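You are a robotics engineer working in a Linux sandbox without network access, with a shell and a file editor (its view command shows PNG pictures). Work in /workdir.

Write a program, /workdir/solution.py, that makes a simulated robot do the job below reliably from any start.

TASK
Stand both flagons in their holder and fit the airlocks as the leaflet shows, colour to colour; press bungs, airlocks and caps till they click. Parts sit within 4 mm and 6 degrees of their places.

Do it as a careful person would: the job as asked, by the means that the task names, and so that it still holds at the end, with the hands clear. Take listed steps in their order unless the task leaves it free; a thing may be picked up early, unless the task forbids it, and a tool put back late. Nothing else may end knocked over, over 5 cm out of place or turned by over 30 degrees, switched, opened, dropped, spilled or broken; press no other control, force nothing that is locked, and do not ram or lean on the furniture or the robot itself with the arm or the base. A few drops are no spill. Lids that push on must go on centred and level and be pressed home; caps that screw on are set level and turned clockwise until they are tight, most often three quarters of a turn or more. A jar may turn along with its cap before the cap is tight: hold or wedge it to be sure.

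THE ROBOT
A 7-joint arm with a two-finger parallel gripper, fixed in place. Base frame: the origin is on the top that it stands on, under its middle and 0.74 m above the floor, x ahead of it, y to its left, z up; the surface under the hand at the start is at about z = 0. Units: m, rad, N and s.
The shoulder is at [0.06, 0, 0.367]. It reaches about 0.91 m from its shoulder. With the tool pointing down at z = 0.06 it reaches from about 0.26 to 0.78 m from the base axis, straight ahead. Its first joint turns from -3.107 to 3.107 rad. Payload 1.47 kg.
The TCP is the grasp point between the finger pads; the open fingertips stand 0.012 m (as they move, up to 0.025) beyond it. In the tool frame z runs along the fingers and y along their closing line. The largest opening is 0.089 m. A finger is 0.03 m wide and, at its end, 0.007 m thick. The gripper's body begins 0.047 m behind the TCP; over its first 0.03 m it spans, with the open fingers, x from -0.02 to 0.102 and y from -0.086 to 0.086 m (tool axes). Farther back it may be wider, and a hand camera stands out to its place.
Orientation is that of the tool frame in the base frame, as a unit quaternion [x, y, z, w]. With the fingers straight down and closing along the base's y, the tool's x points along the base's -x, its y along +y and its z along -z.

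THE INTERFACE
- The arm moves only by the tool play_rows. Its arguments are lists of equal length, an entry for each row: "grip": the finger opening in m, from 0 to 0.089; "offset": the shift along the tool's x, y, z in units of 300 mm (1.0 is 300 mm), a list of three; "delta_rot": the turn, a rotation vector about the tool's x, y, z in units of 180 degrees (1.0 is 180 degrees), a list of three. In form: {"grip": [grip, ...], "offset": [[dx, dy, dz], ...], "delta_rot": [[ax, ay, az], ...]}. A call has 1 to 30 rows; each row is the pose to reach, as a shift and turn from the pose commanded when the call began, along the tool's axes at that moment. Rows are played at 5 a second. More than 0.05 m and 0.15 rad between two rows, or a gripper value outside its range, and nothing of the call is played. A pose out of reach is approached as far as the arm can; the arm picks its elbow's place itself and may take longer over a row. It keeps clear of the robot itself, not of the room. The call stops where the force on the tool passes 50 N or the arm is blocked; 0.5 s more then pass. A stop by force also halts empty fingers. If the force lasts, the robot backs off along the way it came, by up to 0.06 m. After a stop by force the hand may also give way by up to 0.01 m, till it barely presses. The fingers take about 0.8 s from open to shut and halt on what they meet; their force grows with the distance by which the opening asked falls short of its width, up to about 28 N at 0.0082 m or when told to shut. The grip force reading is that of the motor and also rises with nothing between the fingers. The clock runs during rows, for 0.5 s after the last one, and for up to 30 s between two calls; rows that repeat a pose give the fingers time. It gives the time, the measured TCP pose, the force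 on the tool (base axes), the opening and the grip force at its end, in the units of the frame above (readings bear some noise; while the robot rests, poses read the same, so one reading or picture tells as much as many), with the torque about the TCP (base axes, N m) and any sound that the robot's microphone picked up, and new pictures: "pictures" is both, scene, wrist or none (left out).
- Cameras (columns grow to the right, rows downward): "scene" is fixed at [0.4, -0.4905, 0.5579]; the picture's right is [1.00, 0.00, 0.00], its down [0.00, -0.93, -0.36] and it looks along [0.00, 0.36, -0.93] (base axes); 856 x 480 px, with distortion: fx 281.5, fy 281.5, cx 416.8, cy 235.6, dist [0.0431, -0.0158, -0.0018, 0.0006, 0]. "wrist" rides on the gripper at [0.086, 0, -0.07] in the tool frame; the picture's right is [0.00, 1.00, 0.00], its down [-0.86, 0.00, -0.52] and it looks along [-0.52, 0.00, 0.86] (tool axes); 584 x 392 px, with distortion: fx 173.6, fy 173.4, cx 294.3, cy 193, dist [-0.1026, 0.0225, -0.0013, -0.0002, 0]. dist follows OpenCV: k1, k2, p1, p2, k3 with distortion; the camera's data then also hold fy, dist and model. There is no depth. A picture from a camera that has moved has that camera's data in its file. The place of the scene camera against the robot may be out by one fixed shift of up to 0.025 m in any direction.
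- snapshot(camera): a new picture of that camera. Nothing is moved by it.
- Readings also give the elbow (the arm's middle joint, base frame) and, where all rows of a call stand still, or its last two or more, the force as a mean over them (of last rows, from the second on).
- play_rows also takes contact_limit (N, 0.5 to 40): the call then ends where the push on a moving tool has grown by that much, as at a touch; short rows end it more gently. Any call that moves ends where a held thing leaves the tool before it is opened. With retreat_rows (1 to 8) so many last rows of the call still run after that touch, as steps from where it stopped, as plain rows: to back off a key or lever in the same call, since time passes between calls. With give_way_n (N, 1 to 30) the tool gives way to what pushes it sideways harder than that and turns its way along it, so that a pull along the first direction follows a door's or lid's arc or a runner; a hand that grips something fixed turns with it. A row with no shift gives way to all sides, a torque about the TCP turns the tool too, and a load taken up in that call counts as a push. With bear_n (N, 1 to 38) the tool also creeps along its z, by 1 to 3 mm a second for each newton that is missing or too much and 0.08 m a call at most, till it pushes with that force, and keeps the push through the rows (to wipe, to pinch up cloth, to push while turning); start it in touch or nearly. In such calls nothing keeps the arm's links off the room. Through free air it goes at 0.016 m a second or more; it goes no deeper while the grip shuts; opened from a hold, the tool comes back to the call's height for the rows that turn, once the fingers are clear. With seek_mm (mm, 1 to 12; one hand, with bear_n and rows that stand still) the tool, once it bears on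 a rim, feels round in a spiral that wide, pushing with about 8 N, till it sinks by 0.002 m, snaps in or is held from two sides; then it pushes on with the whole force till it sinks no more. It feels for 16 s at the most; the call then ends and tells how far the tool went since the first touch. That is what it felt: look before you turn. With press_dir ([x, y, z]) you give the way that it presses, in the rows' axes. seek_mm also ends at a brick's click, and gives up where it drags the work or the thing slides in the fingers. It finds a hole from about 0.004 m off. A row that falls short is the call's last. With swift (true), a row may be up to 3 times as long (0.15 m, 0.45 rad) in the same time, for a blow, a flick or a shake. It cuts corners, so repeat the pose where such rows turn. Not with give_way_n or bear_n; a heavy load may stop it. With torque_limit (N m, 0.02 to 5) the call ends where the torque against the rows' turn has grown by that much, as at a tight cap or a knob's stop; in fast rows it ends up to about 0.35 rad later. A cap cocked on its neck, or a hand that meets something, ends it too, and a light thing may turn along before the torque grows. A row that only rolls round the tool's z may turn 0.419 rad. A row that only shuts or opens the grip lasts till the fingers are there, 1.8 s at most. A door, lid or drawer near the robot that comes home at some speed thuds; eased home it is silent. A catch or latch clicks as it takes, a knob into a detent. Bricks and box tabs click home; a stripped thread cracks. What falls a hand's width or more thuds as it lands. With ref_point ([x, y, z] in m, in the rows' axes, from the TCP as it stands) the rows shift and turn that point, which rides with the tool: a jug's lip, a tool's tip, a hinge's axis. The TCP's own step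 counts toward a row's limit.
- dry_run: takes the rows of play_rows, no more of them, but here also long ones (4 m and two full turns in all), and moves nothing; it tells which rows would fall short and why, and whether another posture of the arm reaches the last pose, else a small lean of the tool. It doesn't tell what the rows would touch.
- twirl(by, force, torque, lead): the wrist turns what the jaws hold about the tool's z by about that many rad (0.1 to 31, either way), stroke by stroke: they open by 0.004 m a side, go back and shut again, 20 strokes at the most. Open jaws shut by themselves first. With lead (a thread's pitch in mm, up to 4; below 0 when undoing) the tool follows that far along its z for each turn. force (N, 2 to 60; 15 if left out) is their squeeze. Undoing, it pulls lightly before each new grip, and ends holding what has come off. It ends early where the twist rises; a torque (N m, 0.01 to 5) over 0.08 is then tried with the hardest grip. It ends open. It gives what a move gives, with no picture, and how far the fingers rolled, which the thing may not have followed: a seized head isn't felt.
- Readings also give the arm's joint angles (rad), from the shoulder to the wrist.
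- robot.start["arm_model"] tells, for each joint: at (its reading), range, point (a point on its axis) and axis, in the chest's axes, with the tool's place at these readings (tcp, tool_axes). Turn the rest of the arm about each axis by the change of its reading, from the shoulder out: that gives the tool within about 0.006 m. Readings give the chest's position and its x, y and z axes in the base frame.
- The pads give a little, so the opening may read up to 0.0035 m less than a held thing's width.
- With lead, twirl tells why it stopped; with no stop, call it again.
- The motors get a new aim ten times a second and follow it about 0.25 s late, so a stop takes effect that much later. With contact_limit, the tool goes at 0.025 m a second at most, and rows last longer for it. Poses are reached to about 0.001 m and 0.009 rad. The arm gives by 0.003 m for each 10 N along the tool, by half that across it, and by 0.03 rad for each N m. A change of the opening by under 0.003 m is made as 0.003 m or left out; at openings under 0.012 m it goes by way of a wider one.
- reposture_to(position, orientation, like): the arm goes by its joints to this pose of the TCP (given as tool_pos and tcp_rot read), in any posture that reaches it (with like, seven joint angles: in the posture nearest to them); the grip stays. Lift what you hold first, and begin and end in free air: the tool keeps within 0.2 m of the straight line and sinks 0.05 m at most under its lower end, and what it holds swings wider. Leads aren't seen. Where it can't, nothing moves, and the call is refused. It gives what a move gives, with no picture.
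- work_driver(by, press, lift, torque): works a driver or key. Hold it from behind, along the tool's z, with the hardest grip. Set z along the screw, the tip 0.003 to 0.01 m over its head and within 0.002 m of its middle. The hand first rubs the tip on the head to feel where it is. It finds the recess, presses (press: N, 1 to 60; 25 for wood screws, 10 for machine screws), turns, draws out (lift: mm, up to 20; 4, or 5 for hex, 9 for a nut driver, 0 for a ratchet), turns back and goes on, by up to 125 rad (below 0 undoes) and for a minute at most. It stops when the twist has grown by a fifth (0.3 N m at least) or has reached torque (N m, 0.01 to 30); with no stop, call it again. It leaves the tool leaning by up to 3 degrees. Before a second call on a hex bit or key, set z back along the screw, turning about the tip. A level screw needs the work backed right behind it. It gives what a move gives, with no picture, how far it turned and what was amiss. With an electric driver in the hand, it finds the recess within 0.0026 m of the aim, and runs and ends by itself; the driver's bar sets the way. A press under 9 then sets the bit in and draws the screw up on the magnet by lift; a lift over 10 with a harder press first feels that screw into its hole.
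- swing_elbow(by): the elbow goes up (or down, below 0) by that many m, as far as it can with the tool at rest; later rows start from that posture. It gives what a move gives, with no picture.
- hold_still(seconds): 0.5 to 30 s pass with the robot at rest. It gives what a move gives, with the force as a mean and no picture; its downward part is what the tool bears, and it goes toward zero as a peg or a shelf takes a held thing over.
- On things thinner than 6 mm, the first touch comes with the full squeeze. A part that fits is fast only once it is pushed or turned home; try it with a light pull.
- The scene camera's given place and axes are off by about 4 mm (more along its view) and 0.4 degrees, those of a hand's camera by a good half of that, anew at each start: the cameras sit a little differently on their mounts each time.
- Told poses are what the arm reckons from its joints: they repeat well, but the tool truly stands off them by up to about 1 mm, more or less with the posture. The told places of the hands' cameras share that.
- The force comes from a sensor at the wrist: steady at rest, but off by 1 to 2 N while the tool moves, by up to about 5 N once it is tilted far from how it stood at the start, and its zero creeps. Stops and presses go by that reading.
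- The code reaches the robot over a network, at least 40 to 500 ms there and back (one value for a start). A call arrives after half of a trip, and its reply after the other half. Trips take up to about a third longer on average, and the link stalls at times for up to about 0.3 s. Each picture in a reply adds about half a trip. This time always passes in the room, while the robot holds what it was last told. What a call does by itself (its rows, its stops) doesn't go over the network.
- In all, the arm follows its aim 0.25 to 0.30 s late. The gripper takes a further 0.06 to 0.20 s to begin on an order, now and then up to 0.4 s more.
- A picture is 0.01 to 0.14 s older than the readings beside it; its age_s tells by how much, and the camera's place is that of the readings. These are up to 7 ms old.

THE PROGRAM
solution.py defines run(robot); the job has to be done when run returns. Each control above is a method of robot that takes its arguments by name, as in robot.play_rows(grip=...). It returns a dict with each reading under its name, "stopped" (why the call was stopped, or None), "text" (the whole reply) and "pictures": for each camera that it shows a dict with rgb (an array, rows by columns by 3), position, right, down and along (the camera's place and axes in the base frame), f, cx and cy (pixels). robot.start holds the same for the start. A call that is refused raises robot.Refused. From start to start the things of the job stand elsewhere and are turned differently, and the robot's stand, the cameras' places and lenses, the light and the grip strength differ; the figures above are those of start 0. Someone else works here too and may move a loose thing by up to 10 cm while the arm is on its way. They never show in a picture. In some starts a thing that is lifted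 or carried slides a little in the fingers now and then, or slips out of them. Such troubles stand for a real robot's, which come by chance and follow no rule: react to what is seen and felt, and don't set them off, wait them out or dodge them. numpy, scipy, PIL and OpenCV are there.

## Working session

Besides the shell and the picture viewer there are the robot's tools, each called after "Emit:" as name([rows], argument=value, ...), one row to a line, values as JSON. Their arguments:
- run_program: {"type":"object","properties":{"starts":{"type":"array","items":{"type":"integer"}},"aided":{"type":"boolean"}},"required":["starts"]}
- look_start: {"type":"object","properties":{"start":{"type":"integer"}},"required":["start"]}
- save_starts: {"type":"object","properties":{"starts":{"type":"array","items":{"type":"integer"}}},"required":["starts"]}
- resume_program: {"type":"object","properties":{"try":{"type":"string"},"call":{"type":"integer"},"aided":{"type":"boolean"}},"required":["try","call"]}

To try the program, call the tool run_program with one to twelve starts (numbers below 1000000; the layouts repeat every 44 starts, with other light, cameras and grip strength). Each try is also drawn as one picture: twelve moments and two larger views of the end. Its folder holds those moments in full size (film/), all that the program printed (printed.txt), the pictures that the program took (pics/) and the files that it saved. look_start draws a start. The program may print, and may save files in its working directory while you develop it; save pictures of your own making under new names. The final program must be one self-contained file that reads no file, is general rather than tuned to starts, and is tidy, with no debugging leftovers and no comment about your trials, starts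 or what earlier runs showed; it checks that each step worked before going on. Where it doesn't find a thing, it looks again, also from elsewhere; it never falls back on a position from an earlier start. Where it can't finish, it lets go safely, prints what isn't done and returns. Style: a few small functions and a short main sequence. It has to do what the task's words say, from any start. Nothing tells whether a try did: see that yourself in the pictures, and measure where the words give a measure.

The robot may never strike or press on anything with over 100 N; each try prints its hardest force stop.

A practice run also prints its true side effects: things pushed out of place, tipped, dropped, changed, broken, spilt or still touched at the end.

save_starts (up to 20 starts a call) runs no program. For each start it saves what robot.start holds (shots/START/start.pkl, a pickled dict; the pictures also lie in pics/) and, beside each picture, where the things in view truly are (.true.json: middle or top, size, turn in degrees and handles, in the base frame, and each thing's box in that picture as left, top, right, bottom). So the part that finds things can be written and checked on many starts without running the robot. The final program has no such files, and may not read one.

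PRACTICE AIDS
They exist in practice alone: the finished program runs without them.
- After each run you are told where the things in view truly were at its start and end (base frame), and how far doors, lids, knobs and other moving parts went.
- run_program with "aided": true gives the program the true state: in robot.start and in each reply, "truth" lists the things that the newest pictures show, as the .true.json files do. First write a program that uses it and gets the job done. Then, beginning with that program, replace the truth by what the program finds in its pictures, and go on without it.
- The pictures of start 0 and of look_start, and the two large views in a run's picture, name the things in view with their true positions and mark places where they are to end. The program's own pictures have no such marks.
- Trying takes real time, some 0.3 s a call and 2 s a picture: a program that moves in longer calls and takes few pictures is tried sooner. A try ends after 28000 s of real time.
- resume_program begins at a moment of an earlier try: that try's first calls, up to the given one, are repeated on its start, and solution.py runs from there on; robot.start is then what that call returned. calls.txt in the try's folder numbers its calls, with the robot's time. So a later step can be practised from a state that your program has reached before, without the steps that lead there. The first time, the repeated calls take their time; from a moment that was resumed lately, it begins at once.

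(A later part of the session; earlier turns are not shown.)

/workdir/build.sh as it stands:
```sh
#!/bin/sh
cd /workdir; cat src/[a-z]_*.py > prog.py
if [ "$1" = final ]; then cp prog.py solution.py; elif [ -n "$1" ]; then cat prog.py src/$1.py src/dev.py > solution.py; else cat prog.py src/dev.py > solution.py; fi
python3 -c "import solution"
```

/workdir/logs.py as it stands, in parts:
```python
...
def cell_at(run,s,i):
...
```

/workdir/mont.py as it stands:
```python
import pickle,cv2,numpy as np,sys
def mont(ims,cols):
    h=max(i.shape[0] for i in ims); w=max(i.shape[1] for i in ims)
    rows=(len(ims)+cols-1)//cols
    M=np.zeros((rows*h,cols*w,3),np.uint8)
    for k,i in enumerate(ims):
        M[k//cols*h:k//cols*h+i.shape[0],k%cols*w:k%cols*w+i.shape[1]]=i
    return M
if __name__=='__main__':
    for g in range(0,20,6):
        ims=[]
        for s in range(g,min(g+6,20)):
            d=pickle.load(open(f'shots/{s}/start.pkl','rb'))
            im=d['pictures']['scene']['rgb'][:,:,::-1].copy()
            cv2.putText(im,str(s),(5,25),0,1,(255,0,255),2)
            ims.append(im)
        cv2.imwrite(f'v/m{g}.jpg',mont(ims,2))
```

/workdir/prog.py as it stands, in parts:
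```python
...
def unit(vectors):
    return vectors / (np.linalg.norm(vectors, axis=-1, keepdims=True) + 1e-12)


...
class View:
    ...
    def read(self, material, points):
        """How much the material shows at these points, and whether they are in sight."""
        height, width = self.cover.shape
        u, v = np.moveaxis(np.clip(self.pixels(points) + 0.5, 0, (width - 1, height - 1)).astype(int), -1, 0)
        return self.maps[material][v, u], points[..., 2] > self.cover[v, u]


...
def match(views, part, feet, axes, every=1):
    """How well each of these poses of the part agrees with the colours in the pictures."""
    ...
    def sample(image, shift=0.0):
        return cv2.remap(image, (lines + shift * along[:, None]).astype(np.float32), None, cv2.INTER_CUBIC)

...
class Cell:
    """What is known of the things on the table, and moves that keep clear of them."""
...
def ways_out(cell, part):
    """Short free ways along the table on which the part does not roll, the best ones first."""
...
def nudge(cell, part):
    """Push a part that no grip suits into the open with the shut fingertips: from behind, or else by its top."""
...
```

```bash
cd /workdir && cat src/a_shapes.py src/d_arm.py
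```

```text
"""Stand two flagons in their holder, then fit each with its bung, airlock, bell and cap."""
from contextlib import suppress
from copy import copy
from dataclasses import dataclass, replace
from functools import cache
from itertools import pairwise, product

import cv2
import numpy as np
from scipy.ndimage import distance_transform_edt, gaussian_filter1d
from scipy.optimize import least_squares
from scipy.sparse.csgraph import dijkstra
from scipy.spatial import KDTree
from scipy.spatial.transform import Rotation

MM = 0.001
UP = np.array([0.0, 0.0, 1.0])
COLOURS = ("yellow", "red")

# Every part is round. A band is: from height, to height, outer radius at those two, inner radius (mm), material.
BANDS = {
    "ring": [(0, 18.5, 45, 45, 37.5, "tint")],
    "tower": [(0, 110, 44, 44, 0, "clear"), (110, 215, 30, 30, 0, "clear")],
    "flagon": [(0, 85, 36, 36, 33, "clear"), (85, 105, 36, 19.5, 15.5, "clear"), (4, 78, 31.5, 31.5, 0, "brew"),
               (110, 120, 20.1, 20.1, 15.5, "tint"), (120, 135, 19.5, 19.5, 15.5, "glass")],
    "bung": [(0, 14, 13.2, 13.2, 5, "tint"), (14, 27, 18.6, 18.6, 5, "tint"), (1, 26, 5, 5, 0, "dark")],
    "airlock": [(0, 20, 4.5, 4.5, 0, "white"), (20, 31, 7, 7, 0, "tinge"), (31, 36, 17, 17, 0, "tinge"),
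                (36, 74, 17, 17, 14, "white")],
    "bell": [(0, 28, 11, 11, 9, "white"), (28, 30.2, 11, 11, 0, "white")],
    "cap": [(0, 8, 20.6, 20.6, 17.5, "tint"), (8, 11, 20.6, 20.6, 0, "tint")],
}
BANDS["neck"] = BANDS["flagon"][3:]
# A point on each part's axis that shows one material from every side: its height (mm) and that material.
HEART = {"ring": (16, "tint"), "flagon": (45, "brew"), "bung": (20, "tint"), "airlock": (55, "white"),
         "bell": (16, "white"), "cap": (6, "tint"), "tower": (100, "clear"), "neck": (115, "tint")}
BOARD, RING_SPACING = 0.012, 0.124


class Trouble(Exception):
    """A step did not work."""


# ---------------------------------------------------------------- geometry

def unit(vectors):
    return vectors / (np.linalg.norm(vectors, axis=-1, keepdims=True) + 1e-12)


def turn(vectors):
    return Rotation.from_rotvec(vectors).as_matrix()


def heading(angles):
    return np.stack([np.cos(angles), np.sin(angles), np.zeros_like(angles)], -1)


def around(count):
    return heading(np.arange(count) * 2 * np.pi / count)


def swing(source, target):
    """The smallest turn that takes one direction onto another."""
    normal = np.cross(source, target)
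    angle = np.arctan2(np.linalg.norm(normal, axis=-1), np.sum(source * target, -1))
    return turn(unit(normal) * angle[..., None])


def basis(axis, toward=(0.8, 0.5, 0.33)):
    """Rows: two directions across the axis, the first on the given side, and the axis."""
    side = unit(np.cross(axis, toward))
    return np.stack([np.cross(side, axis), side, axis], -2)


def joined(pairs):
    return [np.concatenate(items) for items in zip(*pairs)]


def combinations(*choices):
    return [np.array(values) for values in zip(*product(*choices))]


def outside(excess):
    """Signed distance from a shape, given by how far a point exceeds each of its bounds."""
    return np.linalg.norm(np.maximum(excess, 0), axis=-1) + np.minimum(excess.max(-1), 0)


def band_distances(bands, points):
    low, high, below, above, bore = np.array([band[:5] for band in bands]).T * MM
    radius, height = np.hypot(points[..., :1], points[..., 1:2]), points[..., 2:]
    wall = below + (above - below) * np.clip((height - low) / (high - low), 0, 1)
    return outside(np.stack([np.maximum(radius - wall, np.where(bore > 0, bore - radius, -1)),
                             np.maximum(low - height, height - high)], -1))


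def opaque(kind):
    return [band for band in BANDS[kind] if band[5] != "clear"]


@dataclass(eq=False)
class Part:
    kind: str
    colour: str
    foot: np.ndarray = None
    axis: np.ndarray = None
    handled: bool = False

    def __str__(self):
        return f"{self.colour} {self.kind}"

    def at(self, height):
        return self.foot + self.axis * height

    length = property(lambda self: max(band[1] for band in BANDS[self.kind]) * MM)
    heart = property(lambda self: self.at(HEART[self.kind][0] * MM))
    top = property(lambda self: self.at(self.length))
    stands = property(lambda self: bool(self.axis[2] > 0.8))
    lies = property(lambda self: bool(abs(self.axis[2]) <= 0.8))

    def reversed(self):
        return replace(self, foot=self.top, axis=-self.axis)

    def distance(self, points):
        return band_distances(BANDS[self.kind], (points - self.foot) @ basis(self.axis).T).min(-1)

    def hoops(self):
        """Points round both ends of each band."""
        circles = [around(16) * radius + UP * height for low, high, below, above, *_ in BANDS[self.kind]
                   for height, radius in ((low, below), (high, above))]
        return self.foot + np.vstack(circles) @ basis(self.axis) * MM

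    def moved(self, position, rotation):
        return replace(self, foot=position + rotation @ self.foot, axis=rotation @ self.axis)


@dataclass(eq=False)
class Box:
    centre: np.ndarray
    rotation: np.ndarray
    half: tuple

    def distance(self, points):
        return outside(abs((points - self.centre) @ self.rotation) - self.half)

    def top(self):
        return self.centre + lattice(np.multiply(self.half, (-1, -1, 1)), self.half, 0.03) @ self.rotation.T


@dataclass(eq=False)
class Post:
    place: np.ndarray
    radius: float

    def distance(self, points):
        return np.linalg.norm(points[..., :2] - self.place, axis=-1) - self.radius


class Clutter:
    """Low things of unknown shape, which cover these spots of the table."""

    def __init__(self, spots):
        self.tree = KDTree(spots[:, :2])

    def distance(self, points):
        return outside(np.stack([self.tree.query(points[..., :2])[0] - 0.004, points[..., 2] - 0.018], -1))


def fingertip(gap):
    """How far the fingertips stand beyond the TCP at this opening."""
    return np.sqrt(0.055 ** 2 - (gap / 2 - 0.009) ** 2) - 0.030


def lattice(low, high, step):
    lines = map(np.linspace, low, high, np.ceil(abs(np.subtract(high, low)) / step).astype(int) + 1)
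    return np.stack(np.meshgrid(*lines), -1).reshape(-1, 3)


def finger_blocks(gap):
    """Points of the tips, pads and links of both fingers, in the tool frame."""
    tip, face = fingertip(gap), gap / 2
    blocks = [lattice((-0.015, face, tip - 0.018), (0.015, face + 0.008, tip), (0.005, 0.008, 0.005)),
              lattice((-0.015, face, tip - 0.042), (0.015, face + 0.016, tip - 0.018), 0.016),
              lattice((-0.018, face, -0.06), (0.018, face + 0.04, tip - 0.045), 0.02)]
    return [block * (1, side, 1) for block in blocks for side in (1, -1)]


# ---------------------------------------------------------------- the arm

WIDE, EMPTY, REACH = 0.089, 0.008, 0.98
CAMERA, SIGHT = np.array([0.086, 0, -0.07]), unit(np.array([-0.36, 0, 0.93]))
HAND = np.vstack([lattice((-0.02, -0.05, -0.07), (0.035, 0.05, -0.052), 0.025),
                  lattice((-0.06, -0.05, -0.15), (0.04, 0.05, -0.08), 0.035),
                  lattice((0.05, -0.012, -0.12), (0.097, 0.012, -0.066), 0.025)])
# For each joint: about how far the hand goes for a turn of one radian, and the most that it turns in one move.
LEVERS, STRIDES = np.array([0.5, 0.5, 0.3, 0.4, 0.25, 0.25, 0.1]), np.array([0.7, 0.5, 0.6, 0.6, 0.7, 0.6, 1.4])


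def tool_frames(pointing, closing):
    return np.stack([np.cross(closing, pointing), closing, pointing], -1)


def away(rotations):
    """The steepest way up that keeps a thing between the fingers."""
    closing = rotations[..., 1]
    return unit(UP - closing * closing[..., 2:])


class Arm:
    """The robot's calls, its last readings and its kinematics."""

    def __init__(self, robot):
        self.robot, self.reply, self.opening, self.clicked = robot, robot.start, WIDE, False
        self.model = {name: np.array(value) for name, value in robot.start["arm_model"].items()}
        self.low, self.high = self.model["range"].T.copy()
        self.low[3] = 0.6

    position = property(lambda self: np.array(self.reply["tool_pos"]))
    rotation = property(lambda self: Rotation.from_quat(self.reply["tcp_rot"]).as_matrix())
    joints = property(lambda self: np.array(self.reply["joint angles"]))
    gap = property(lambda self: self.reply["finger_gap"])
    force = property(lambda self: np.array(self.reply["ft_force"]))

    def call(self, control, **arguments):
        self.reply = control(**arguments)
        self.clicked |= any("heard" in line and "snap" in line for line in self.reply["text"].splitlines())
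        return self.reply["stopped"]

    def shift(self, way, step=0.02, rotation=np.eye(3), **options):
        """Move straight by this way, and turn by this rotation, both in base axes. Returns why it stopped."""
        offset, twist = way @ self.rotation, Rotation.from_matrix(rotation).as_rotvec() @ self.rotation
        rows = int(np.clip(np.ceil(max(np.linalg.norm(offset) / step, np.linalg.norm(twist) / 0.08)), 1, 30))
        shares = np.arange(1, rows + 1)[:, None] / rows
        return self.call(self.robot.play_rows, grip=[self.opening] * rows, offset=(shares * offset / 0.3).tolist(),
                         delta_rot=(shares * twist / np.pi).tolist(), **options)

    def stay(self, rows=1, **options):
        still = [[0, 0, 0]] * rows
        return self.call(self.robot.play_rows, grip=[self.opening] * rows, offset=still, delta_rot=still, **options)

    def grip(self, opening):
        self.opening = float(np.clip(opening, 0, WIDE))
        self.stay(2)

    def reposture(self, joints):
        """Go to these joint angles, and tell if the robot was willing to."""
        position, rotation = (item[0] for item in self.forward(joints[None])[:2])
        try:
            stopped = self.call(self.robot.reposture_to, position=position.tolist(), like=joints.tolist(),
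                                orientation=Rotation.from_matrix(rotation).as_quat().tolist())
        except self.robot.Refused:
            return False
        if stopped:
            raise Trouble(f"the arm was stopped on its way ({stopped})")
        return True

    def forward(self, joints):
        """For each set of joint angles: the tool's position and rotation, and each joint's place and axis."""
        rotation = np.tile(np.eye(3), (len(joints), 1, 1))
        origin, places, axes = np.array(self.robot.start["chest position"]), [], []
        for angle, point, axis in zip((joints - self.model["at"]).T, self.model["point"], self.model["axis"]):
            places.append(origin + rotation @ point)
            axes.append(rotation @ axis)
            rotation = rotation @ turn(np.outer(angle, axis))
            origin = places[-1] - rotation @ point
        return (origin + rotation @ self.model["tcp"], rotation @ self.model["tool_axes"].T,
                np.stack(places, 1), np.stack(axes, 1))

    def inverse(self, positions, rotations, joints=None):
        """Joint angles for these poses, with the elbow up unless others are given to start from.

        Also returns how far the joints are from their limits, which is negative where a pose can't be taken."""
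        if joints is None:
            wrists = positions - 0.2 * rotations[:, :, 2] - self.model["point"][0]
            joints = np.tile([0, 0.2, 0, 1.6, 0, 1.35, 0], (len(positions), 1))
            joints[:, 0] = np.arctan2(wrists[:, 1], wrists[:, 0])
            rest = self.forward(joints)[1].transpose(0, 2, 1) @ rotations
            joints[:, 6] = np.arctan2(rest[:, 1, 0] - rest[:, 0, 1], rest[:, 0, 0] + rest[:, 1, 1])
        for _ in range(25):
            reached, turned, places, axes = self.forward(joints)
            twist = Rotation.from_matrix(rotations @ turned.transpose(0, 2, 1)).as_rotvec()
            miss = np.c_[positions - reached, 0.3 * twist]
            effect = np.concatenate([np.cross(axes, reached[:, None] - places), 0.3 * axes], 2)
            effect[:, 2] = 0
            damped = effect.transpose(0, 2, 1) @ effect + 1e-4 * np.eye(6)
            step = (effect @ np.linalg.solve(damped, miss[..., None]))[..., 0]
            joints = joints + step * np.minimum(1, 0.4 / (abs(step).max(1, keepdims=True) + 1e-9))
            joints[:, 6] = (joints[:, 6] + np.pi) % (2 * np.pi) - np.pi
            joints[:, :6] = np.clip(joints[:, :6], self.low[:6], self.high[:6])
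        slack = np.minimum(joints - self.low, self.high - joints).min(1) - 0.1
        return joints, np.where(np.linalg.norm(miss, axis=1) < 0.001, slack, -1)
```

```bash
cd /workdir && sed -i 's/R.setdefault((m\[2\],\(.*\)append((round(likeness(B,p),2),/R.setdefault((m[2],\1append((round(likeness(B,p),2),run,s,i,/' t36.py && timeout 550 python3 t36.py | cut -c1-600
```

```text
('bell', 'FALSE') [(np.float64(0.8), 48, 105589, 1118, np.float64(0.98), [-366.0, 125.0, 16.0]), (np.float64(0.75), 48, 105589, 715, np.float64(0.87), [-389.0, 136.0, 11.0]), (np.float64(0.73), 48, 838385, 514, np.float64(0.99), [-126.0, -1.0, 16.0]), (np.float64(0.73), 48, 338897, 471, np.float64(0.92), [-126.0, 0.0, 16.0]), (np.float64(0.7), 48, 72497, 462, np.float64(0.94), [-427.0, -347.0, 15.0]), (np.float64(0.68), 48, 838385, 744, np.float64(0.98), [-390.0, 135.0, 14.0]), (np.float64(0.66), 48, 838385, 915, np.float64(0.99), [-381.0, 135.0, 14.0]), (np.float64(0.64), 48, 838385, 986, np.
('bell', 'true') [(np.float64(0.8), 41, 11, 232, np.float64(0.96)), (np.float64(0.68), 41, 11, 164, np.float64(0.84)), (np.float64(0.11), 40, 580228, 452, np.float64(0.02)), (np.float64(0.09), 48, 793037, 642, np.float64(0.01)), (np.float64(0.08), 48, 72497, 569, np.float64(0.01)), (np.float64(0.08), 40, 580228, 565, np.float64(0.01)), (np.float64(0.07), 45, 572898, 498, np.float64(0.01)), (np.float64(0.06), 48, 964888, 780, np.float64(0.0)), (np.float64(0.06), 42, 626994, 429, np.float64(0.0)), (np.float64(0.05), 48, 964888, 709, np.float64(0.0)), (np.float64(0.05), 48, 964888, 644, np.float6
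('bung', 'true') [(np.float64(0.13), 48, 105589, 222, np.float64(0.25)), (np.float64(0.06), 48, 701228, 326, np.float64(0.01)), (np.float64(0.06), 40, 92461, 103, np.float64(0.0)), (np.float64(0.03), 48, 701228, 399, np.float64(0.0)), (np.float64(0.03), 48, 456236, 325, np.float64(0.01))]
('cap', '?') [(np.float64(0.71), 48, 964888, 1233, np.float64(0.99)), (np.float64(0.18), 48, 964888, 1073, np.float64(0.0)), (np.float64(0.11), 48, 701228, 1097, np.float64(0.01)), (np.float64(0.08), 48, 701228, 818, np.float64(0.01)), (np.float64(0.05), 48, 964888, 1286, np.float64(0.0)), (np.float64(0.05), 48, 964888, 1181, np.float64(0.0)), (np.float64(0.05), 48, 701228, 1036, np.float64(0.0)), (np.float64(0.05), 48, 338897, 1191, np.float64(0.0)), (np.float64(0.05), 42, 65638, 741, np.float64(0.0))]
('cap', 'FALSE') [(np.float64(0.3), 48, 72497, 742, np.float64(0.0), [-67.0, -15.0, 6.0])]
('cap', 'true') [(np.float64(0.11), 45, 112904, 557, np.float64(0.01)), (np.float64(0.1), 42, 879523, 786, np.float64(0.01)), (np.float64(0.1), 42, 65638, 960, np.float64(0.25)), (np.float64(0.09), 48, 72497, 859, np.float64(0.01)), (np.float64(0.08), 48, 701228, 1297, np.float64(0.01)), (np.float64(0.08), 48, 701228, 1232, np.float64(0.01)), (np.float64(0.08), 48, 72497, 1582, np.float64(0.01)), (np.float64(0.08), 48, 72497, 1528, np.float64(0.01)), (np.float64(0.08), 48, 72497, 1460, np.float64(0.01)), (np.float64(0.08), 48, 72497, 1412, np.float64(0.01)), (np.float64(0.08), 48, 72497, 1364,
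```

```bash
cd /workdir && cat logs.py; cat t_nudge.py | head -30; cat src/exp5.py; cat sm.py; grep -n "!!" runs/048_start456236/trace.txt | head -20;  grep -n "!!" runs/048_start72497/trace.txt | head -20
```

```text
import pickle,glob,cv2,numpy as np
import prog
from prog import *
from mont import mont
np.set_printoptions(precision=3,suppress=True,linewidth=200)
BLOCK=True
def load(run,start):
    return rebalance(pickle.load(open(f'runs/{run:03d}_start{start}/log.pkl','rb')),run<43)
def rebalance(L,do=True):
    I=[i for i,d in enumerate(L) if d['tag'][-1]=='overview'][:8]
    if do and I:
        d=L[I[0]]; c=Cell.__new__(Cell); c.centre,c.frame=d['centre'],d['frame']; balance(c,[view(L[i]) for i in I])
        for d in L: d['table']=c.table
    return L
def starts(run): return sorted(int(f.split('start')[1].split('/')[0]) for f in glob.glob(f'runs/{run:03d}_start*/log.pkl'))
def view(d,mount=None):
    v=View(dict(d['pic'],rgb=cv2.imdecode(d['png'],1)),d['table'],d['mount'] if mount is None else mount)
    v=v.without([d['p']+b@d['R'].T for b in finger_blocks(d['gap'])]); v.cover[int(v.picture['cy'])+100:]=1
    if BLOCK and 'block' in (d['furniture'] or {}): v=v.without([Box(**d['furniture']['block']).top()],under=.03)
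    return v
LEN=dict(flagon=.135,bung=.027,airlock=.074,bell=.032,cap=.011)
def truths(L):
    T={}
    for d in L:
        t=d['truth'] or []; t=t.get('things',t) if isinstance(t,dict) else t
        for x in t:
            n=x['name']; k=n.split()[-1]; c='red' if n[0]=='r' else 'yellow'
            T[(k,c if k!='bell' else tuple(x['centre']))]=x
    return T
def true_of(T,p):
    c=p.at(LEN[p.kind]/2); X=[x for (k,col),x in T.items() if k==p.kind and (k=='bell' or col==p.colour)]
    if not X: return None,np.full(3,np.nan)
    x=min(X,key=lambda x:np.linalg.norm(c-x['centre'])); return x,(c-x['centre'])*1e3
def crop(v,parts,c,half=50,S=400,mask=True):
    u,w=v.pixels(c); k=S/(2*half); A=np.array([[k,0,S/2-k*u],[0,k,S/2-k*w]])
    im=v.picture['rgb'].copy()
    if mask: im[v.cover>0]=im[v.cover>0]//2+np.uint8([0,40,40])
    im=cv2.warpAffine(im,A,(S,S),flags=cv2.INTER_CUBIC)[:,:,::-1].copy()
    for p in parts:
        for x,y in v.pixels(p.foot+outline(p,v.camera()[0])[0]): cv2.circle(im,(int((k*(x-u)+S/2)*16),int((k*(y-w)+S/2)*16)),12,(255,255,0),-1,cv2.LINE_AA,4)
    return im
def rings_of(d):
    return [Part('ring',c,d['centre']+d['frame']@[s*.062,0,.012],UP) for c,s in zip(COLOURS,(-1,1))]
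def cell_at(run,s,i):
    from fake import Fake
    L=load(run,s); d=L[i]; r=Fake(s%44); cell=Cell(r); r.arm=cell.arm; cell.table=d['table']; cell.mount=d['mount']
    cell.set_holder(*rings_of(d)); cell.parts=[Part(**p) for p in d['parts']]; cell.done=[cell.parts[k] for k in d['done']]
    for k,x in d['furniture'].items():
        if 'tree' in x: o=Clutter.__new__(Clutter); o.tree=x['tree']
        else: o=Box(**x)
        cell.furniture[k]=o
    cell.held=d['held'] and Part(**d['held'])
    r.r=dict(r.r,tool_pos=d['p'],tcp_rot=Rotation.from_matrix(d['R']).as_quat(),finger_gap=d['gap'],**{'joint angles':d['q']}); cell.arm.reply=r.r
    return cell,L
from logs import *
import prog,sys,time
from fake import Fake
for s,cell,k in pickle.load(open(sys.argv[1],'rb')):
    r=Fake(s); cell.arm=Arm(r); r.arm=cell.arm; p=cell.parts[k]; f=p.foot.copy(); t=time.time()
    home=np.array([np.arctan2(cell.centre[1],cell.centre[0]),.2,0,1.8,0,1.14,0]); cell.arm.reposture(home)
    try:
        nudge(cell,p); print(s,'moved',(p.foot-f)*1e3,'along %.0f'%((p.foot-f)@p.axis*1e3),'z %.0f'%(cell.arm.position[2]*1e3-50),'grip',any(choose_grip(cell,p,g) for g in free_places(cell,p,p.heart)),'%.0fs'%(time.time()-t))
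    except Trouble as e: print(s,e)

_insert=insert; _dropped=set(); _rng=np.random.default_rng()
def insert(cell, part):
    if part.kind not in ("bung","bell","cap") or str(part) in _dropped: return _insert(cell,part)
    _dropped.add(str(part))
    arm, rise = cell.arm, MOUTH[part.kind] - SEAT[part.kind]
    cell.travel(*rate_placings(cell, cell.held, [cell.seat(part)], [arm.gap + 0.014], heights=(0, rise + 0.035), ignore=cell.stack(part.colour)))
    off=heading(_rng.uniform(0,6.28))*_rng.uniform(.002,.007); h=_rng.uniform(.008,.03)
    bring(cell, cell.seat(part).at(rise + h)+off, UP)
    arm.grip(arm.gap+.006); arm.grip(0)
    raise Trouble(f"PRACTICE DROP {part} off {np.linalg.norm(off)*1e3:.1f} h {h*1e3:.0f}")
"sm.py run [start..]: summary of setbacks and end state"
from logs import *
import sys,re
run=int(sys.argv[1])
for s in map(int,sys.argv[2:]) if sys.argv[2:] else starts(run):
    D=f'runs/{run:03d}_start{s}/'; tr=open(D+'trace.txt').read().splitlines(); L=load(run,s)
    print('==',s,tr[-1],'looks',len(L),'seeks',sum('went since' in l or 'let_in' in l and 'stay' in l for l in tr),'aside',sum(l.startswith('put_down') for l in tr),'snapF',[int(float(re.search(r'F \[.*\s(\S+?)\s*\] gap',l)[1])) for l in tr if 'snap' in l])
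    for l in open(D+'printed.txt').read().splitlines():
        if not l.startswith('Both'): print('  ',l[:150])
    T={}
    for d in L:
        for x in d['truth'] or []:
            if x['centre'][2]>.07 and d['centre'] is not None and np.linalg.norm((x['centre']-d['centre'])[:2])<.08 and x['name'].split()[-1] in LEN: T[x['name'].split()[-1],(x['centre']-d['centre'])@d['frame'][:,0]>0]=x
    for side in (False,True):
        if ('flagon',side) in T: f=np.array(T['flagon',side]['centre']); print('   ',*['%s %.0f/%d/%.0f'%(k[:3],np.linalg.norm((T[k,side]['centre']-f)[:2])*1e3,T[k,side]['tilt'],T[k,side]['centre'][2]*1e3) for k in LEN if (k,side) in T])
129:!! insert PRACTICE DROP yellow bung off 5.6 h 21
130:!! fit PRACTICE DROP yellow bung off 5.6 h 21
221:!! search the yellow bung is not in sight
263:!! insert the yellow bung did not go in
264:!! fit the yellow bung did not go in
398:!! insert PRACTICE DROP red bung off 2.1 h 14
399:!! fit PRACTICE DROP red bung off 2.1 h 14
452:!! pick the yellow airlock is not where it was
453:!! fit the yellow airlock is not where it was
606:!! insert PRACTICE DROP yellow bell off 2.7 h 18
607:!! fit PRACTICE DROP yellow bell off 2.7 h 18
706:!! insert PRACTICE DROP red bell off 3.0 h 22
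707:!! fit PRACTICE DROP red bell off 3.0 h 22
838:!! nudge there is no room to take the red bell
839:!! fit there is no room to take the red bell
892:!! nudge there is no room to take the red bell
893:!! fit there is no room to take the red bell
951:!! nudge there is no room to take the red bell
952:!! fit there is no room to take the red bell
1055:!! nudge there is no room to take the red bell
133:!! insert PRACTICE DROP yellow bung off 4.4 h 28
134:!! fit PRACTICE DROP yellow bung off 4.4 h 28
196:!! insert PRACTICE DROP red bung off 3.1 h 27
197:!! fit PRACTICE DROP red bung off 3.1 h 27
369:!! insert PRACTICE DROP yellow bell off 4.4 h 29
370:!! fit PRACTICE DROP yellow bell off 4.4 h 29
469:!! nudge there is no room to take the yellow bell
470:!! fit there is no room to take the yellow bell
635:!! insert PRACTICE DROP red bell off 2.9 h 11
636:!! fit PRACTICE DROP red bell off 2.9 h 11
686:!! insert PRACTICE DROP yellow cap off 3.3 h 9
687:!! fit PRACTICE DROP yellow cap off 3.3 h 9
748:!! nudge there is no room to take the yellow cap
749:!! fit there is no room to take the yellow cap
1127:!! insert PRACTICE DROP red cap off 5.1 h 13
1128:!! fit PRACTICE DROP red cap off 5.1 h 13
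1248:!! nudge there is no room to take the red cap
1249:!! fit there is no room to take the red cap
1302:!! nudge there is no room to take the red cap
1303:!! fit there is no room to take the red cap
```

```bash
cd /workdir && sed -n '1225,1240p' runs/048_start964888/trace.txt | cut -c1-170; sed -n '828,839p' runs/048_start456236/trace.txt | cut -c1-170;  sed -n '1240,1249p' runs/048_start72497/trace.txt | cut -c1-170; cat fake.py
```

```text
  710 reposture travel p [ 300.  -524.3  134.7] F [-0.1 -0.3  1.1] gap 62.8  [-0.94, 0.88, -0.02, 1.34, -0.48, 1.33, -0.75]
LOOK 142 look_at look_round
  712 reposture travel p [ 295.9 -504.5  134.9] F [-0.2 -0.7  1. ] gap 62.8  [-0.92, 0.67, -0.01, 1.73, -0.69, 1.03, -0.87]
LOOK 143 look_at look_round
refine yellow cap n10 1.3 foot [ 238.8 -529.8   27.9] tilt 85.3 
refine yellow cap n10 1.2 foot [ 230.7 -544.7   28.7] tilt 84.5 
refine yellow cap n10 1.2 foot [ 224.2 -496.2   27.3] tilt 81.8 
hollowness -0.04
hollowness 0.15
search yellow cap ok [ 242.4 -523.7   32.5] [ 1.  -0.1  0. ] 
choose_grip yellow cap lean 45 flip 1 low 0.002 play 0.022 cost 11.0
choose_grip yellow cap lean 45 flip 1 low 0.002 play 0.022 cost 10.8
  714 stay grip p [ 295.7 -504.6  134.6] F [-0.1 -0.9  0.9] gap 62.8 
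  715 reposture travel p [ 271.3 -526.8  133.5] F [ 0.1 -0.9  0.2] gap 62.8  [-0.96, 0.97, -0.01, 1.21, -0.53, 1.5, -0.68]
LOOK 144 close_in pick
refine yellow cap n1 0.0 foot [ 242.4 -523.7   32.5] tilt 87.6 
choose_grip red bell none
choose_grip red bell none
choose_grip red bell none
  519 stay grip p [ 122.1 -373.1  142.2] F [2.  0.6 0.7] gap 0.0 
choose_grip red bell none
choose_grip red bell none
choose_grip red bell none
choose_grip red bell none
choose_grip red bell none
choose_grip red bell none
!! nudge there is no room to take the red bell
!! fit there is no room to take the red bell
search red cap ok [129.4  69.2  11. ] [-0. -0. -1.] err [-0.6  0.2 -0.5] truetilt 180
choose_grip red cap none
choose_grip red cap none
choose_grip red cap none
  738 stay grip p [181.9  69.5 107.6] F [1.1 1.  0.4] gap 0.0 
choose_grip red cap none
choose_grip red cap none
choose_grip red cap none
!! nudge there is no room to take the red cap
!! fit there is no room to take the red cap
"kinematic stand-in for planning tests"
import pickle,numpy as np
from scipy.spatial.transform import Rotation
class Fake:
    class Refused(Exception): pass
    def __init__(s,n):
        s.start=pickle.load(open(f'shots/{n}/start.pkl','rb')); s.r=dict(s.start); s.n=0; s.r['text']=''; s.r['stopped']=None
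    def reposture_to(s,position,orientation,like):
        s.n+=1; s.r=dict(s.r,tool_pos=position,tcp_rot=orientation,**{'joint angles':like}); return s.r
    def play_rows(s,grip,offset,delta_rot,**k):
        R=Rotation.from_quat(s.r['tcp_rot']); p=np.array(s.r['tool_pos'])+R.apply(np.array(offset[-1])*.3); R=R*Rotation.from_rotvec(np.array(delta_rot[-1])*np.pi)
        q=s.arm.inverse(p[None],R.as_matrix()[None],np.array([s.r['joint angles']]))[0][0]
        s.r=dict(s.r,tool_pos=p,tcp_rot=R.as_quat(),finger_gap=grip[-1],**{'joint angles':q}); return s.r
```

```bash
cd /workdir && cat > t39.py <<'E'
"nudge offline on logged hard cases, with various leans"
from logs import *
import sys,re,time
_p=prog.poise
for s,line,k in ((456236,838,7),(72497,1248,9),(72497,469,6),(72497,748,8)):
    T=open(f'runs/048_start{s}/trace.txt').read().splitlines()
    i=[int(l.split()[1]) for l in T[line:] if l.startswith('LOOK')][0]
    for leans in ((0,.4,.8),(0,.4,.8,1.2),(0,.4,.8,1.1,1.4)):
        cell,L=cell_at(48,s,i); j=[int(l.split()[1]) for l in T[:line] if l.startswith('LOOK')][-1]
        m=[re.match(r'search (\w+) (\w+) ok \[(.*?)\] \[(.*?)\]',l) for l in T[:line] if l.startswith('search')][-1]
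        p=cell.parts[k]; p.foot=np.array(m[3].split(),float)/1e3; p.axis=unit(np.array(m[4].split(),float)); f=p.foot.copy(); t=time.time()
        prog.poise=lambda c,pt,g,l,*a,**o:_p(c,pt,g,leans,*a,**o)
        try: nudge(cell,p); r='moved %s'%(((p.foot-f)*1e3).round())
        except Trouble as e: r=str(e)
        print(s,p,((f-cell.centre)@cell.frame*1e3).round(),(p.axis@cell.frame).round(2),leans,'ways',len(ways_out(cell,replace(p,foot=f))) if 0 else '',r,'%.0fs'%(time.time()-t),flush=True)
E
timeout 560 python3 t39.py
```

```text
456236 red bell [ 4.  5. 24.] [0.41 0.91 0.  ] (0, 0.4, 0.8) ways  moved [-59.  12.   0.] 21s
456236 red bell [ 4.  5. 24.] [0.41 0.91 0.  ] (0, 0.4, 0.8, 1.2) ways  moved [-59.  12.   0.] 24s
456236 red bell [ 4.  5. 24.] [0.41 0.91 0.  ] (0, 0.4, 0.8, 1.1, 1.4) ways  moved [-59.  12.   0.] 26s
72497 red cap [-411. -174.   11.] [ 0.  0. -1.] (0, 0.4, 0.8) ways  there is no room to take the red cap 3s
72497 red cap [-411. -174.   11.] [ 0.  0. -1.] (0, 0.4, 0.8, 1.2) ways  there is no room to take the red cap 3s
72497 red cap [-411. -174.   11.] [ 0.  0. -1.] (0, 0.4, 0.8, 1.1, 1.4) ways  there is no room to take the red cap 4s
72497 yellow bell [-443. -349.   14.] [0.99 0.1  0.1 ] (0, 0.4, 0.8) ways  there is no room to take the yellow bell 0s
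72497 yellow bell [-443. -349.   14.] [0.99 0.1  0.1 ] (0, 0.4, 0.8, 1.2) ways  there is no room to take the yellow bell 0s
72497 yellow bell [-443. -349.   14.] [0.99 0.1  0.1 ] (0, 0.4, 0.8, 1.1, 1.4) ways  there is no room to take the yellow bell 0s
72497 yellow cap [-67. -15.   0.] [-0.  0.  1.] (0, 0.4, 0.8) ways  there is no room to take the yellow cap 0s
72497 yellow cap [-67. -15.   0.] [-0.  0.  1.] (0, 0.4, 0.8, 1.2) ways  there is no room to take the yellow cap 0s
72497 yellow cap [-67. -15.   0.] [-0.  0.  1.] (0, 0.4, 0.8, 1.1, 1.4) ways  there is no room to take the yellow cap 0s
```

```bash
cd /workdir && cat src/dev.py | cut -c1-220 | head -70; grep -n -i "refus" runs/048_start456236/calls.txt | head -5; sed -n '515,523p' runs/048_start456236/calls.txt | cut -c1-200; grep -n "^search red bell" runs/048_start456236/trace.txt | cut -c1-150
```

```text
import pickle as _pk, time as _tm, sys as _sys
np.set_printoptions(precision=1,suppress=True,linewidth=200)
_LOG=[]; _TR=[]; _S={}
def _tags(n=3,skip=2):
    f=_sys._getframe(skip); tag=[]
    while f and len(tag)<n:
        if not f.f_code.co_name.startswith(('_','<')): tag.append(f.f_code.co_name)
        f=f.f_back
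    return tag
def _say(*a): _TR.append(' '.join(str(x) for x in a))
def _truth(r):
    t=r.get('truth') or []; return t.get('things',t) if isinstance(t,dict) else t
_LEN=dict(flagon=.135,bung=.027,airlock=.074,bell=.032,cap=.011)
def _err(p):
    X=[x for x in _S.get('truth',[]) if x['name'].split()[-1]==p.kind and (p.kind=='bell' or (x['name'][0]=='r')==(p.colour=='red'))]
    if not X: return ''
    c=p.at(_LEN[p.kind]/2); x=min(X,key=lambda x:np.linalg.norm(c-x['centre'])); return f"err {(c-x['centre'])*1e3} truetilt {x['tilt']}"
_look=Cell.look
def _look2(self):
    v=_look(self); r=self.arm.reply; _S['truth']=_truth(r); _S['cell']=self
    ok,png=cv2.imencode('.png',v.picture['rgb'],[cv2.IMWRITE_PNG_COMPRESSION,1])
    _say('LOOK',len(_LOG),*_tags(2))
    _LOG.append(dict(pic={k:x for k,x in v.picture.items() if k!='rgb'},png=png,p=self.arm.position,R=self.arm.rotation,gap=self.arm.gap,q=self.arm.joints,truth=r.get('truth'),t=r['time_s'],mount=self.mount.copy(),table=
        held=self.held and dict(vars(self.held)),parts=[{k:copy(x) for k,x in vars(p).items()} for p in self.parts],done=[self.parts.index(p) for p in self.done],centre=self.centre,frame=self.frame,furniture=dict(self.fu
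    return v
Cell.look=_look2
_call=Arm.call
def _call2(self,control,**k):
    _S['n']=_S.get('n',0)+1
    try: s=_call(self,control,**k)
    except self.robot.Refused as e:
        _say(' ',_S['n'],*_tags(3),'REFUSED',str(e)[:60],np.round(k.get('like',0),2).tolist(),np.round(self.joints,2).tolist()); raise
    if 'pictures' not in k:
        extra=[l for l in self.reply['text'].splitlines() if any(w in l for w in ('heard','went since','sank','short'))]
        _say(' ',_S['n'],*_tags(2),'p',self.position*1e3,'F',self.force,'gap %.1f'%(self.gap*1e3),s or '',*extra,*([np.round(self.joints,2).tolist()] if 'like' in k else []))
    return s
Arm.call=_call2
def _wrap(name,show):
    f=globals()[name]
    def _g(*a,**k):
        try: r=f(*a,**k)
        except Trouble as t:
            _say('!!',name,t); raise
        m=show(r,*a)
        if m: _say(name,m)
        return r
    globals()[name]=_g
_wrap('refine',lambda r,views,p,*a: (len(views)<5 or r>1) and f'{p} n{len(views)} {r:.1f} foot {p.foot*1e3} tilt {np.degrees(np.arccos(np.clip(p.axis[2],-1,1))):.1f} {_err(p)}')
_wrap('choose_grip',lambda r,cell,p,*a: f'{p} '+(f'lean {np.degrees(r[0].lean):.0f} flip {r[0].flip} low {r[0].low} play {r[0].play} cost {r[3].min():.1f}' if r else 'none'))
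_wrap('sight_load',lambda r,cell,*a: f'{load_pose(cell).foot*1e3} {load_pose(cell).axis*57.3} {_err(load_pose(cell))}')
for _n in ('pick','insert','press','nudge'): _wrap(_n,lambda r,cell,p,*a: f'{p} ok')
for _n in ('inspect','search'): _wrap(_n,lambda r,cell,p,*a: f'{p} ok {p.foot*1e3} {p.axis} {_err(p)}')
_wrap('align',lambda r,views,P,*a: _tags(1,3)[0] in ('shows_seated','sight_mouth','find_on_stack') and f'{P[0]} {r:.2f} {P[0].foot*1e3}')
_wrap('put_down',lambda r,cell: 'ok')
_wrap('fit',lambda *a: None)
_wrap('hollowness',lambda r,*a: '%.2f'%r)
_wrap('lightness',lambda r,*a: _tags(1,3)[0]=='shows_seated' and '%.2f %.2f'%(np.median(r),np.percentile(r,20)))
_wrap('sight_mouth',lambda r,cell,*a: f'{cell.base(cell.held).foot*1e3} {_err(cell.base(cell.held)) if cell.held.kind!="flagon" else ""}')
_run=run
def run(robot):
    _LOG.clear(); _TR.clear(); _S.clear(); t=_tm.time(); c=_tm.process_time()
    try: _run(robot)
    finally:
        _say('real %.0f cpu %.0f'%(_tm.time()-t,_tm.process_time()-c))
        _pk.dump(_LOG,open('log.pkl','wb')); open('trace.txt','w').write('\n'.join(_TR)+'\n')
515 1116.8 s reposture_to
516 1118.3 s reposture_to
517 1119.2 s play_rows
518 1128.3 s play_rows
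519 1149.4 s play_rows
520 1153.0 s reposture_to
521 1155.2 s reposture_to
522 1157.3 s reposture_to
523 1158.3 s play_rows
827:search red bell ok [ 203.1 -406.1   23.7] [-0.9  0.4 -0. ] err [-0.9 -0.5  0.5] truetilt 90
881:search red bell ok [ 204.1 -406.2   25.4] [-0.9  0.3 -0.1] err [ 0.1 -0.6  1.2] truetilt 90
940:search red bell ok [ 203.5 -405.8   24.6] [-0.9  0.3 -0. ] err [-0.4 -0.3  1. ] truetilt 90
1044:search red bell ok [ 203.6 -405.9   25. ] [-0.9  0.3 -0. ] err [-0.4 -0.3  2. ] truetilt 90
1135:search red bell ok [-163.1 -665.7    0. ] [0. 0. 1.] err [-352.1 -265.7   -7. ] truetilt 90
1193:search red bell ok [ 202.9 -405.7   24.3] [-0.9  0.3 -0. ] err [-1.2 -0.4  0.7] truetilt 90
1252:search red bell ok [ 203.8 -405.9   23.6] [-0.9  0.3  0. ] err [-0.2 -0.5  0.9] truetilt 90
```

```bash
cd /workdir && cat > t39.py <<'E'
"nudge offline on logged hard cases"
from logs import *
import sys,re,time
_t=Cell.travel
def travel(s,j,c):
    try: r=_t(s,j,c); print('  travel ok',np.isfinite(c).sum(),c[r].round(1)); return r
    except Trouble: print('  travel FAIL',np.isfinite(c).sum()); raise
Cell.travel=travel
for s,line,k in ((456236,838,7),(456236,892,7),(456236,951,7)):
    T=open(f'runs/048_start{s}/trace.txt').read().splitlines()
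    j=[int(l.split()[1]) for l in T[:line] if l.startswith('LOOK')][-1]
    cell,L=cell_at(48,s,j)
    m=[re.match(r'search (\w+) (\w+) ok \[(.*?)\] \[(.*?)\]',l) for l in T[:line] if l.startswith('search')][-1]
    p=cell.parts[k]; q=L[j+1]['parts'][k]
    p.foot=np.array(m[3].split(),float)/1e3; p.axis=unit(np.array(m[4].split(),float)); f=p.foot.copy(); t=time.time()
    try: nudge(cell,p); r='moved %s'%(((p.foot-f)*1e3).round())
    except Trouble as e: r=str(e)
    print(s,p,((f-cell.centre)@cell.frame*1e3).round(),(p.axis@cell.frame).round(2),r,'%.0fs'%(time.time()-t),flush=True)
E
timeout 560 python3 t39.py; ls runs/048_start456236 | head
```

```text
  travel FAIL 0
  travel FAIL 0
  travel FAIL 0
  travel FAIL 0
  travel FAIL 0
  travel FAIL 0
  travel FAIL 0
  travel FAIL 0
  travel ok 1 29.9
456236 red bell [ 4.  5. 24.] [0.41 0.91 0.  ] moved [-59.  12.   0.] 22s
  travel FAIL 0
  travel FAIL 0
  travel FAIL 0
  travel FAIL 0
  travel FAIL 0
  travel FAIL 0
  travel FAIL 0
  travel FAIL 0
  travel FAIL 0
  travel FAIL 0
  travel FAIL 0
  travel FAIL 0
456236 red bell [ 4.  4. 25.] [ 0.31  0.94 -0.1 ] there is no room to take the red bell 19s
  travel FAIL 0
  travel FAIL 0
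  travel FAIL 0
  travel FAIL 0
  travel FAIL 0
  travel FAIL 0
  travel FAIL 0
  travel FAIL 0
  travel FAIL 0
  travel FAIL 0
  travel FAIL 0
  travel FAIL 0
456236 red bell [ 4.  5. 25.] [0.32 0.95 0.  ] there is no room to take the red bell 24s
calls.txt
film
film.png
log.pkl
pics
printed.txt
solution.py
trace.txt
```

```bash
cd /workdir && python3 - <<'E'
s=open('t39.py').read()
s=s.replace("Cell.travel=travel","Cell.travel=travel\n_p=prog.poise; leans=eval(sys.argv[1]); prog.poise=lambda c,pt,g,l,*a,**o:_p(c,pt,g,leans,*a,**o)")
s=s.replace("except Trouble: print('  travel FAIL',np.isfinite(c).sum()); raise","except Trouble: print('F%d'%np.isfinite(c).sum(),end=' '); raise")
open('t39.py','w').write(s)
E
timeout 280 python3 t39.py "(0,.4,.8,1.1)";  timeout 280 python3 t39.py "(0,.4,.8,1.0,1.2)"
```

```text
F0 F0 F0 F0 F0 F0 F0 F0   travel ok 1 29.9
456236 red bell [ 4.  5. 24.] [0.41 0.91 0.  ] moved [-59.  12.   0.] 24s
F0 F0 F0 F0 F0 F0 F0 F0 F0 F0 F0 F0 456236 red bell [ 4.  4. 25.] [ 0.31  0.94 -0.1 ] there is no room to take the red bell 25s
F0 F0 F0 F0 F0 F0 F0 F0 F0 F0 F0 F0 456236 red bell [ 4.  5. 25.] [0.32 0.95 0.  ] there is no room to take the red bell 21s
F0 F0 F0 F0 F0 F0 F0 F0   travel ok 1 29.9
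456236 red bell [ 4.  5. 24.] [0.41 0.91 0.  ] moved [-59.  12.   0.] 20s
F0 F0 F0 F0 F0 F0 F0 F0 F0 F0 F0 F0 456236 red bell [ 4.  4. 25.] [ 0.31  0.94 -0.1 ] there is no room to take the red bell 24s
F0 F0 F0 F0 F0 F0 F0 F0 F0 F0 F0 F0 456236 red bell [ 4.  5. 25.] [0.32 0.95 0.  ] there is no room to take the red bell 28s
```

```bash
cd /workdir && ./build.sh && awk 'length>120' prog.py | wc -l && cp -r src src_bak10 && python3 -c "
import random,glob
used={int(f.split('start')[1]) for f in glob.glob('runs/*_start*')}
r=random.SystemRandom(); out=[]
for lay in [18,0,42]+r.sample([l for l in range(44) if l not in (18,0,42)],9):
    while (s:=r.randrange(1000,22000)*44+lay) in used: pass
    out.append(s)
print(out,[s%44 for s in out])"
```

```text
0
[134878, 731060, 598662, 163922, 744452, 451243, 339116, 714883, 429669, 893193, 942493, 377581] [18, 0, 42, 22, 16, 23, 8, 15, 9, 37, 13, 17]
```

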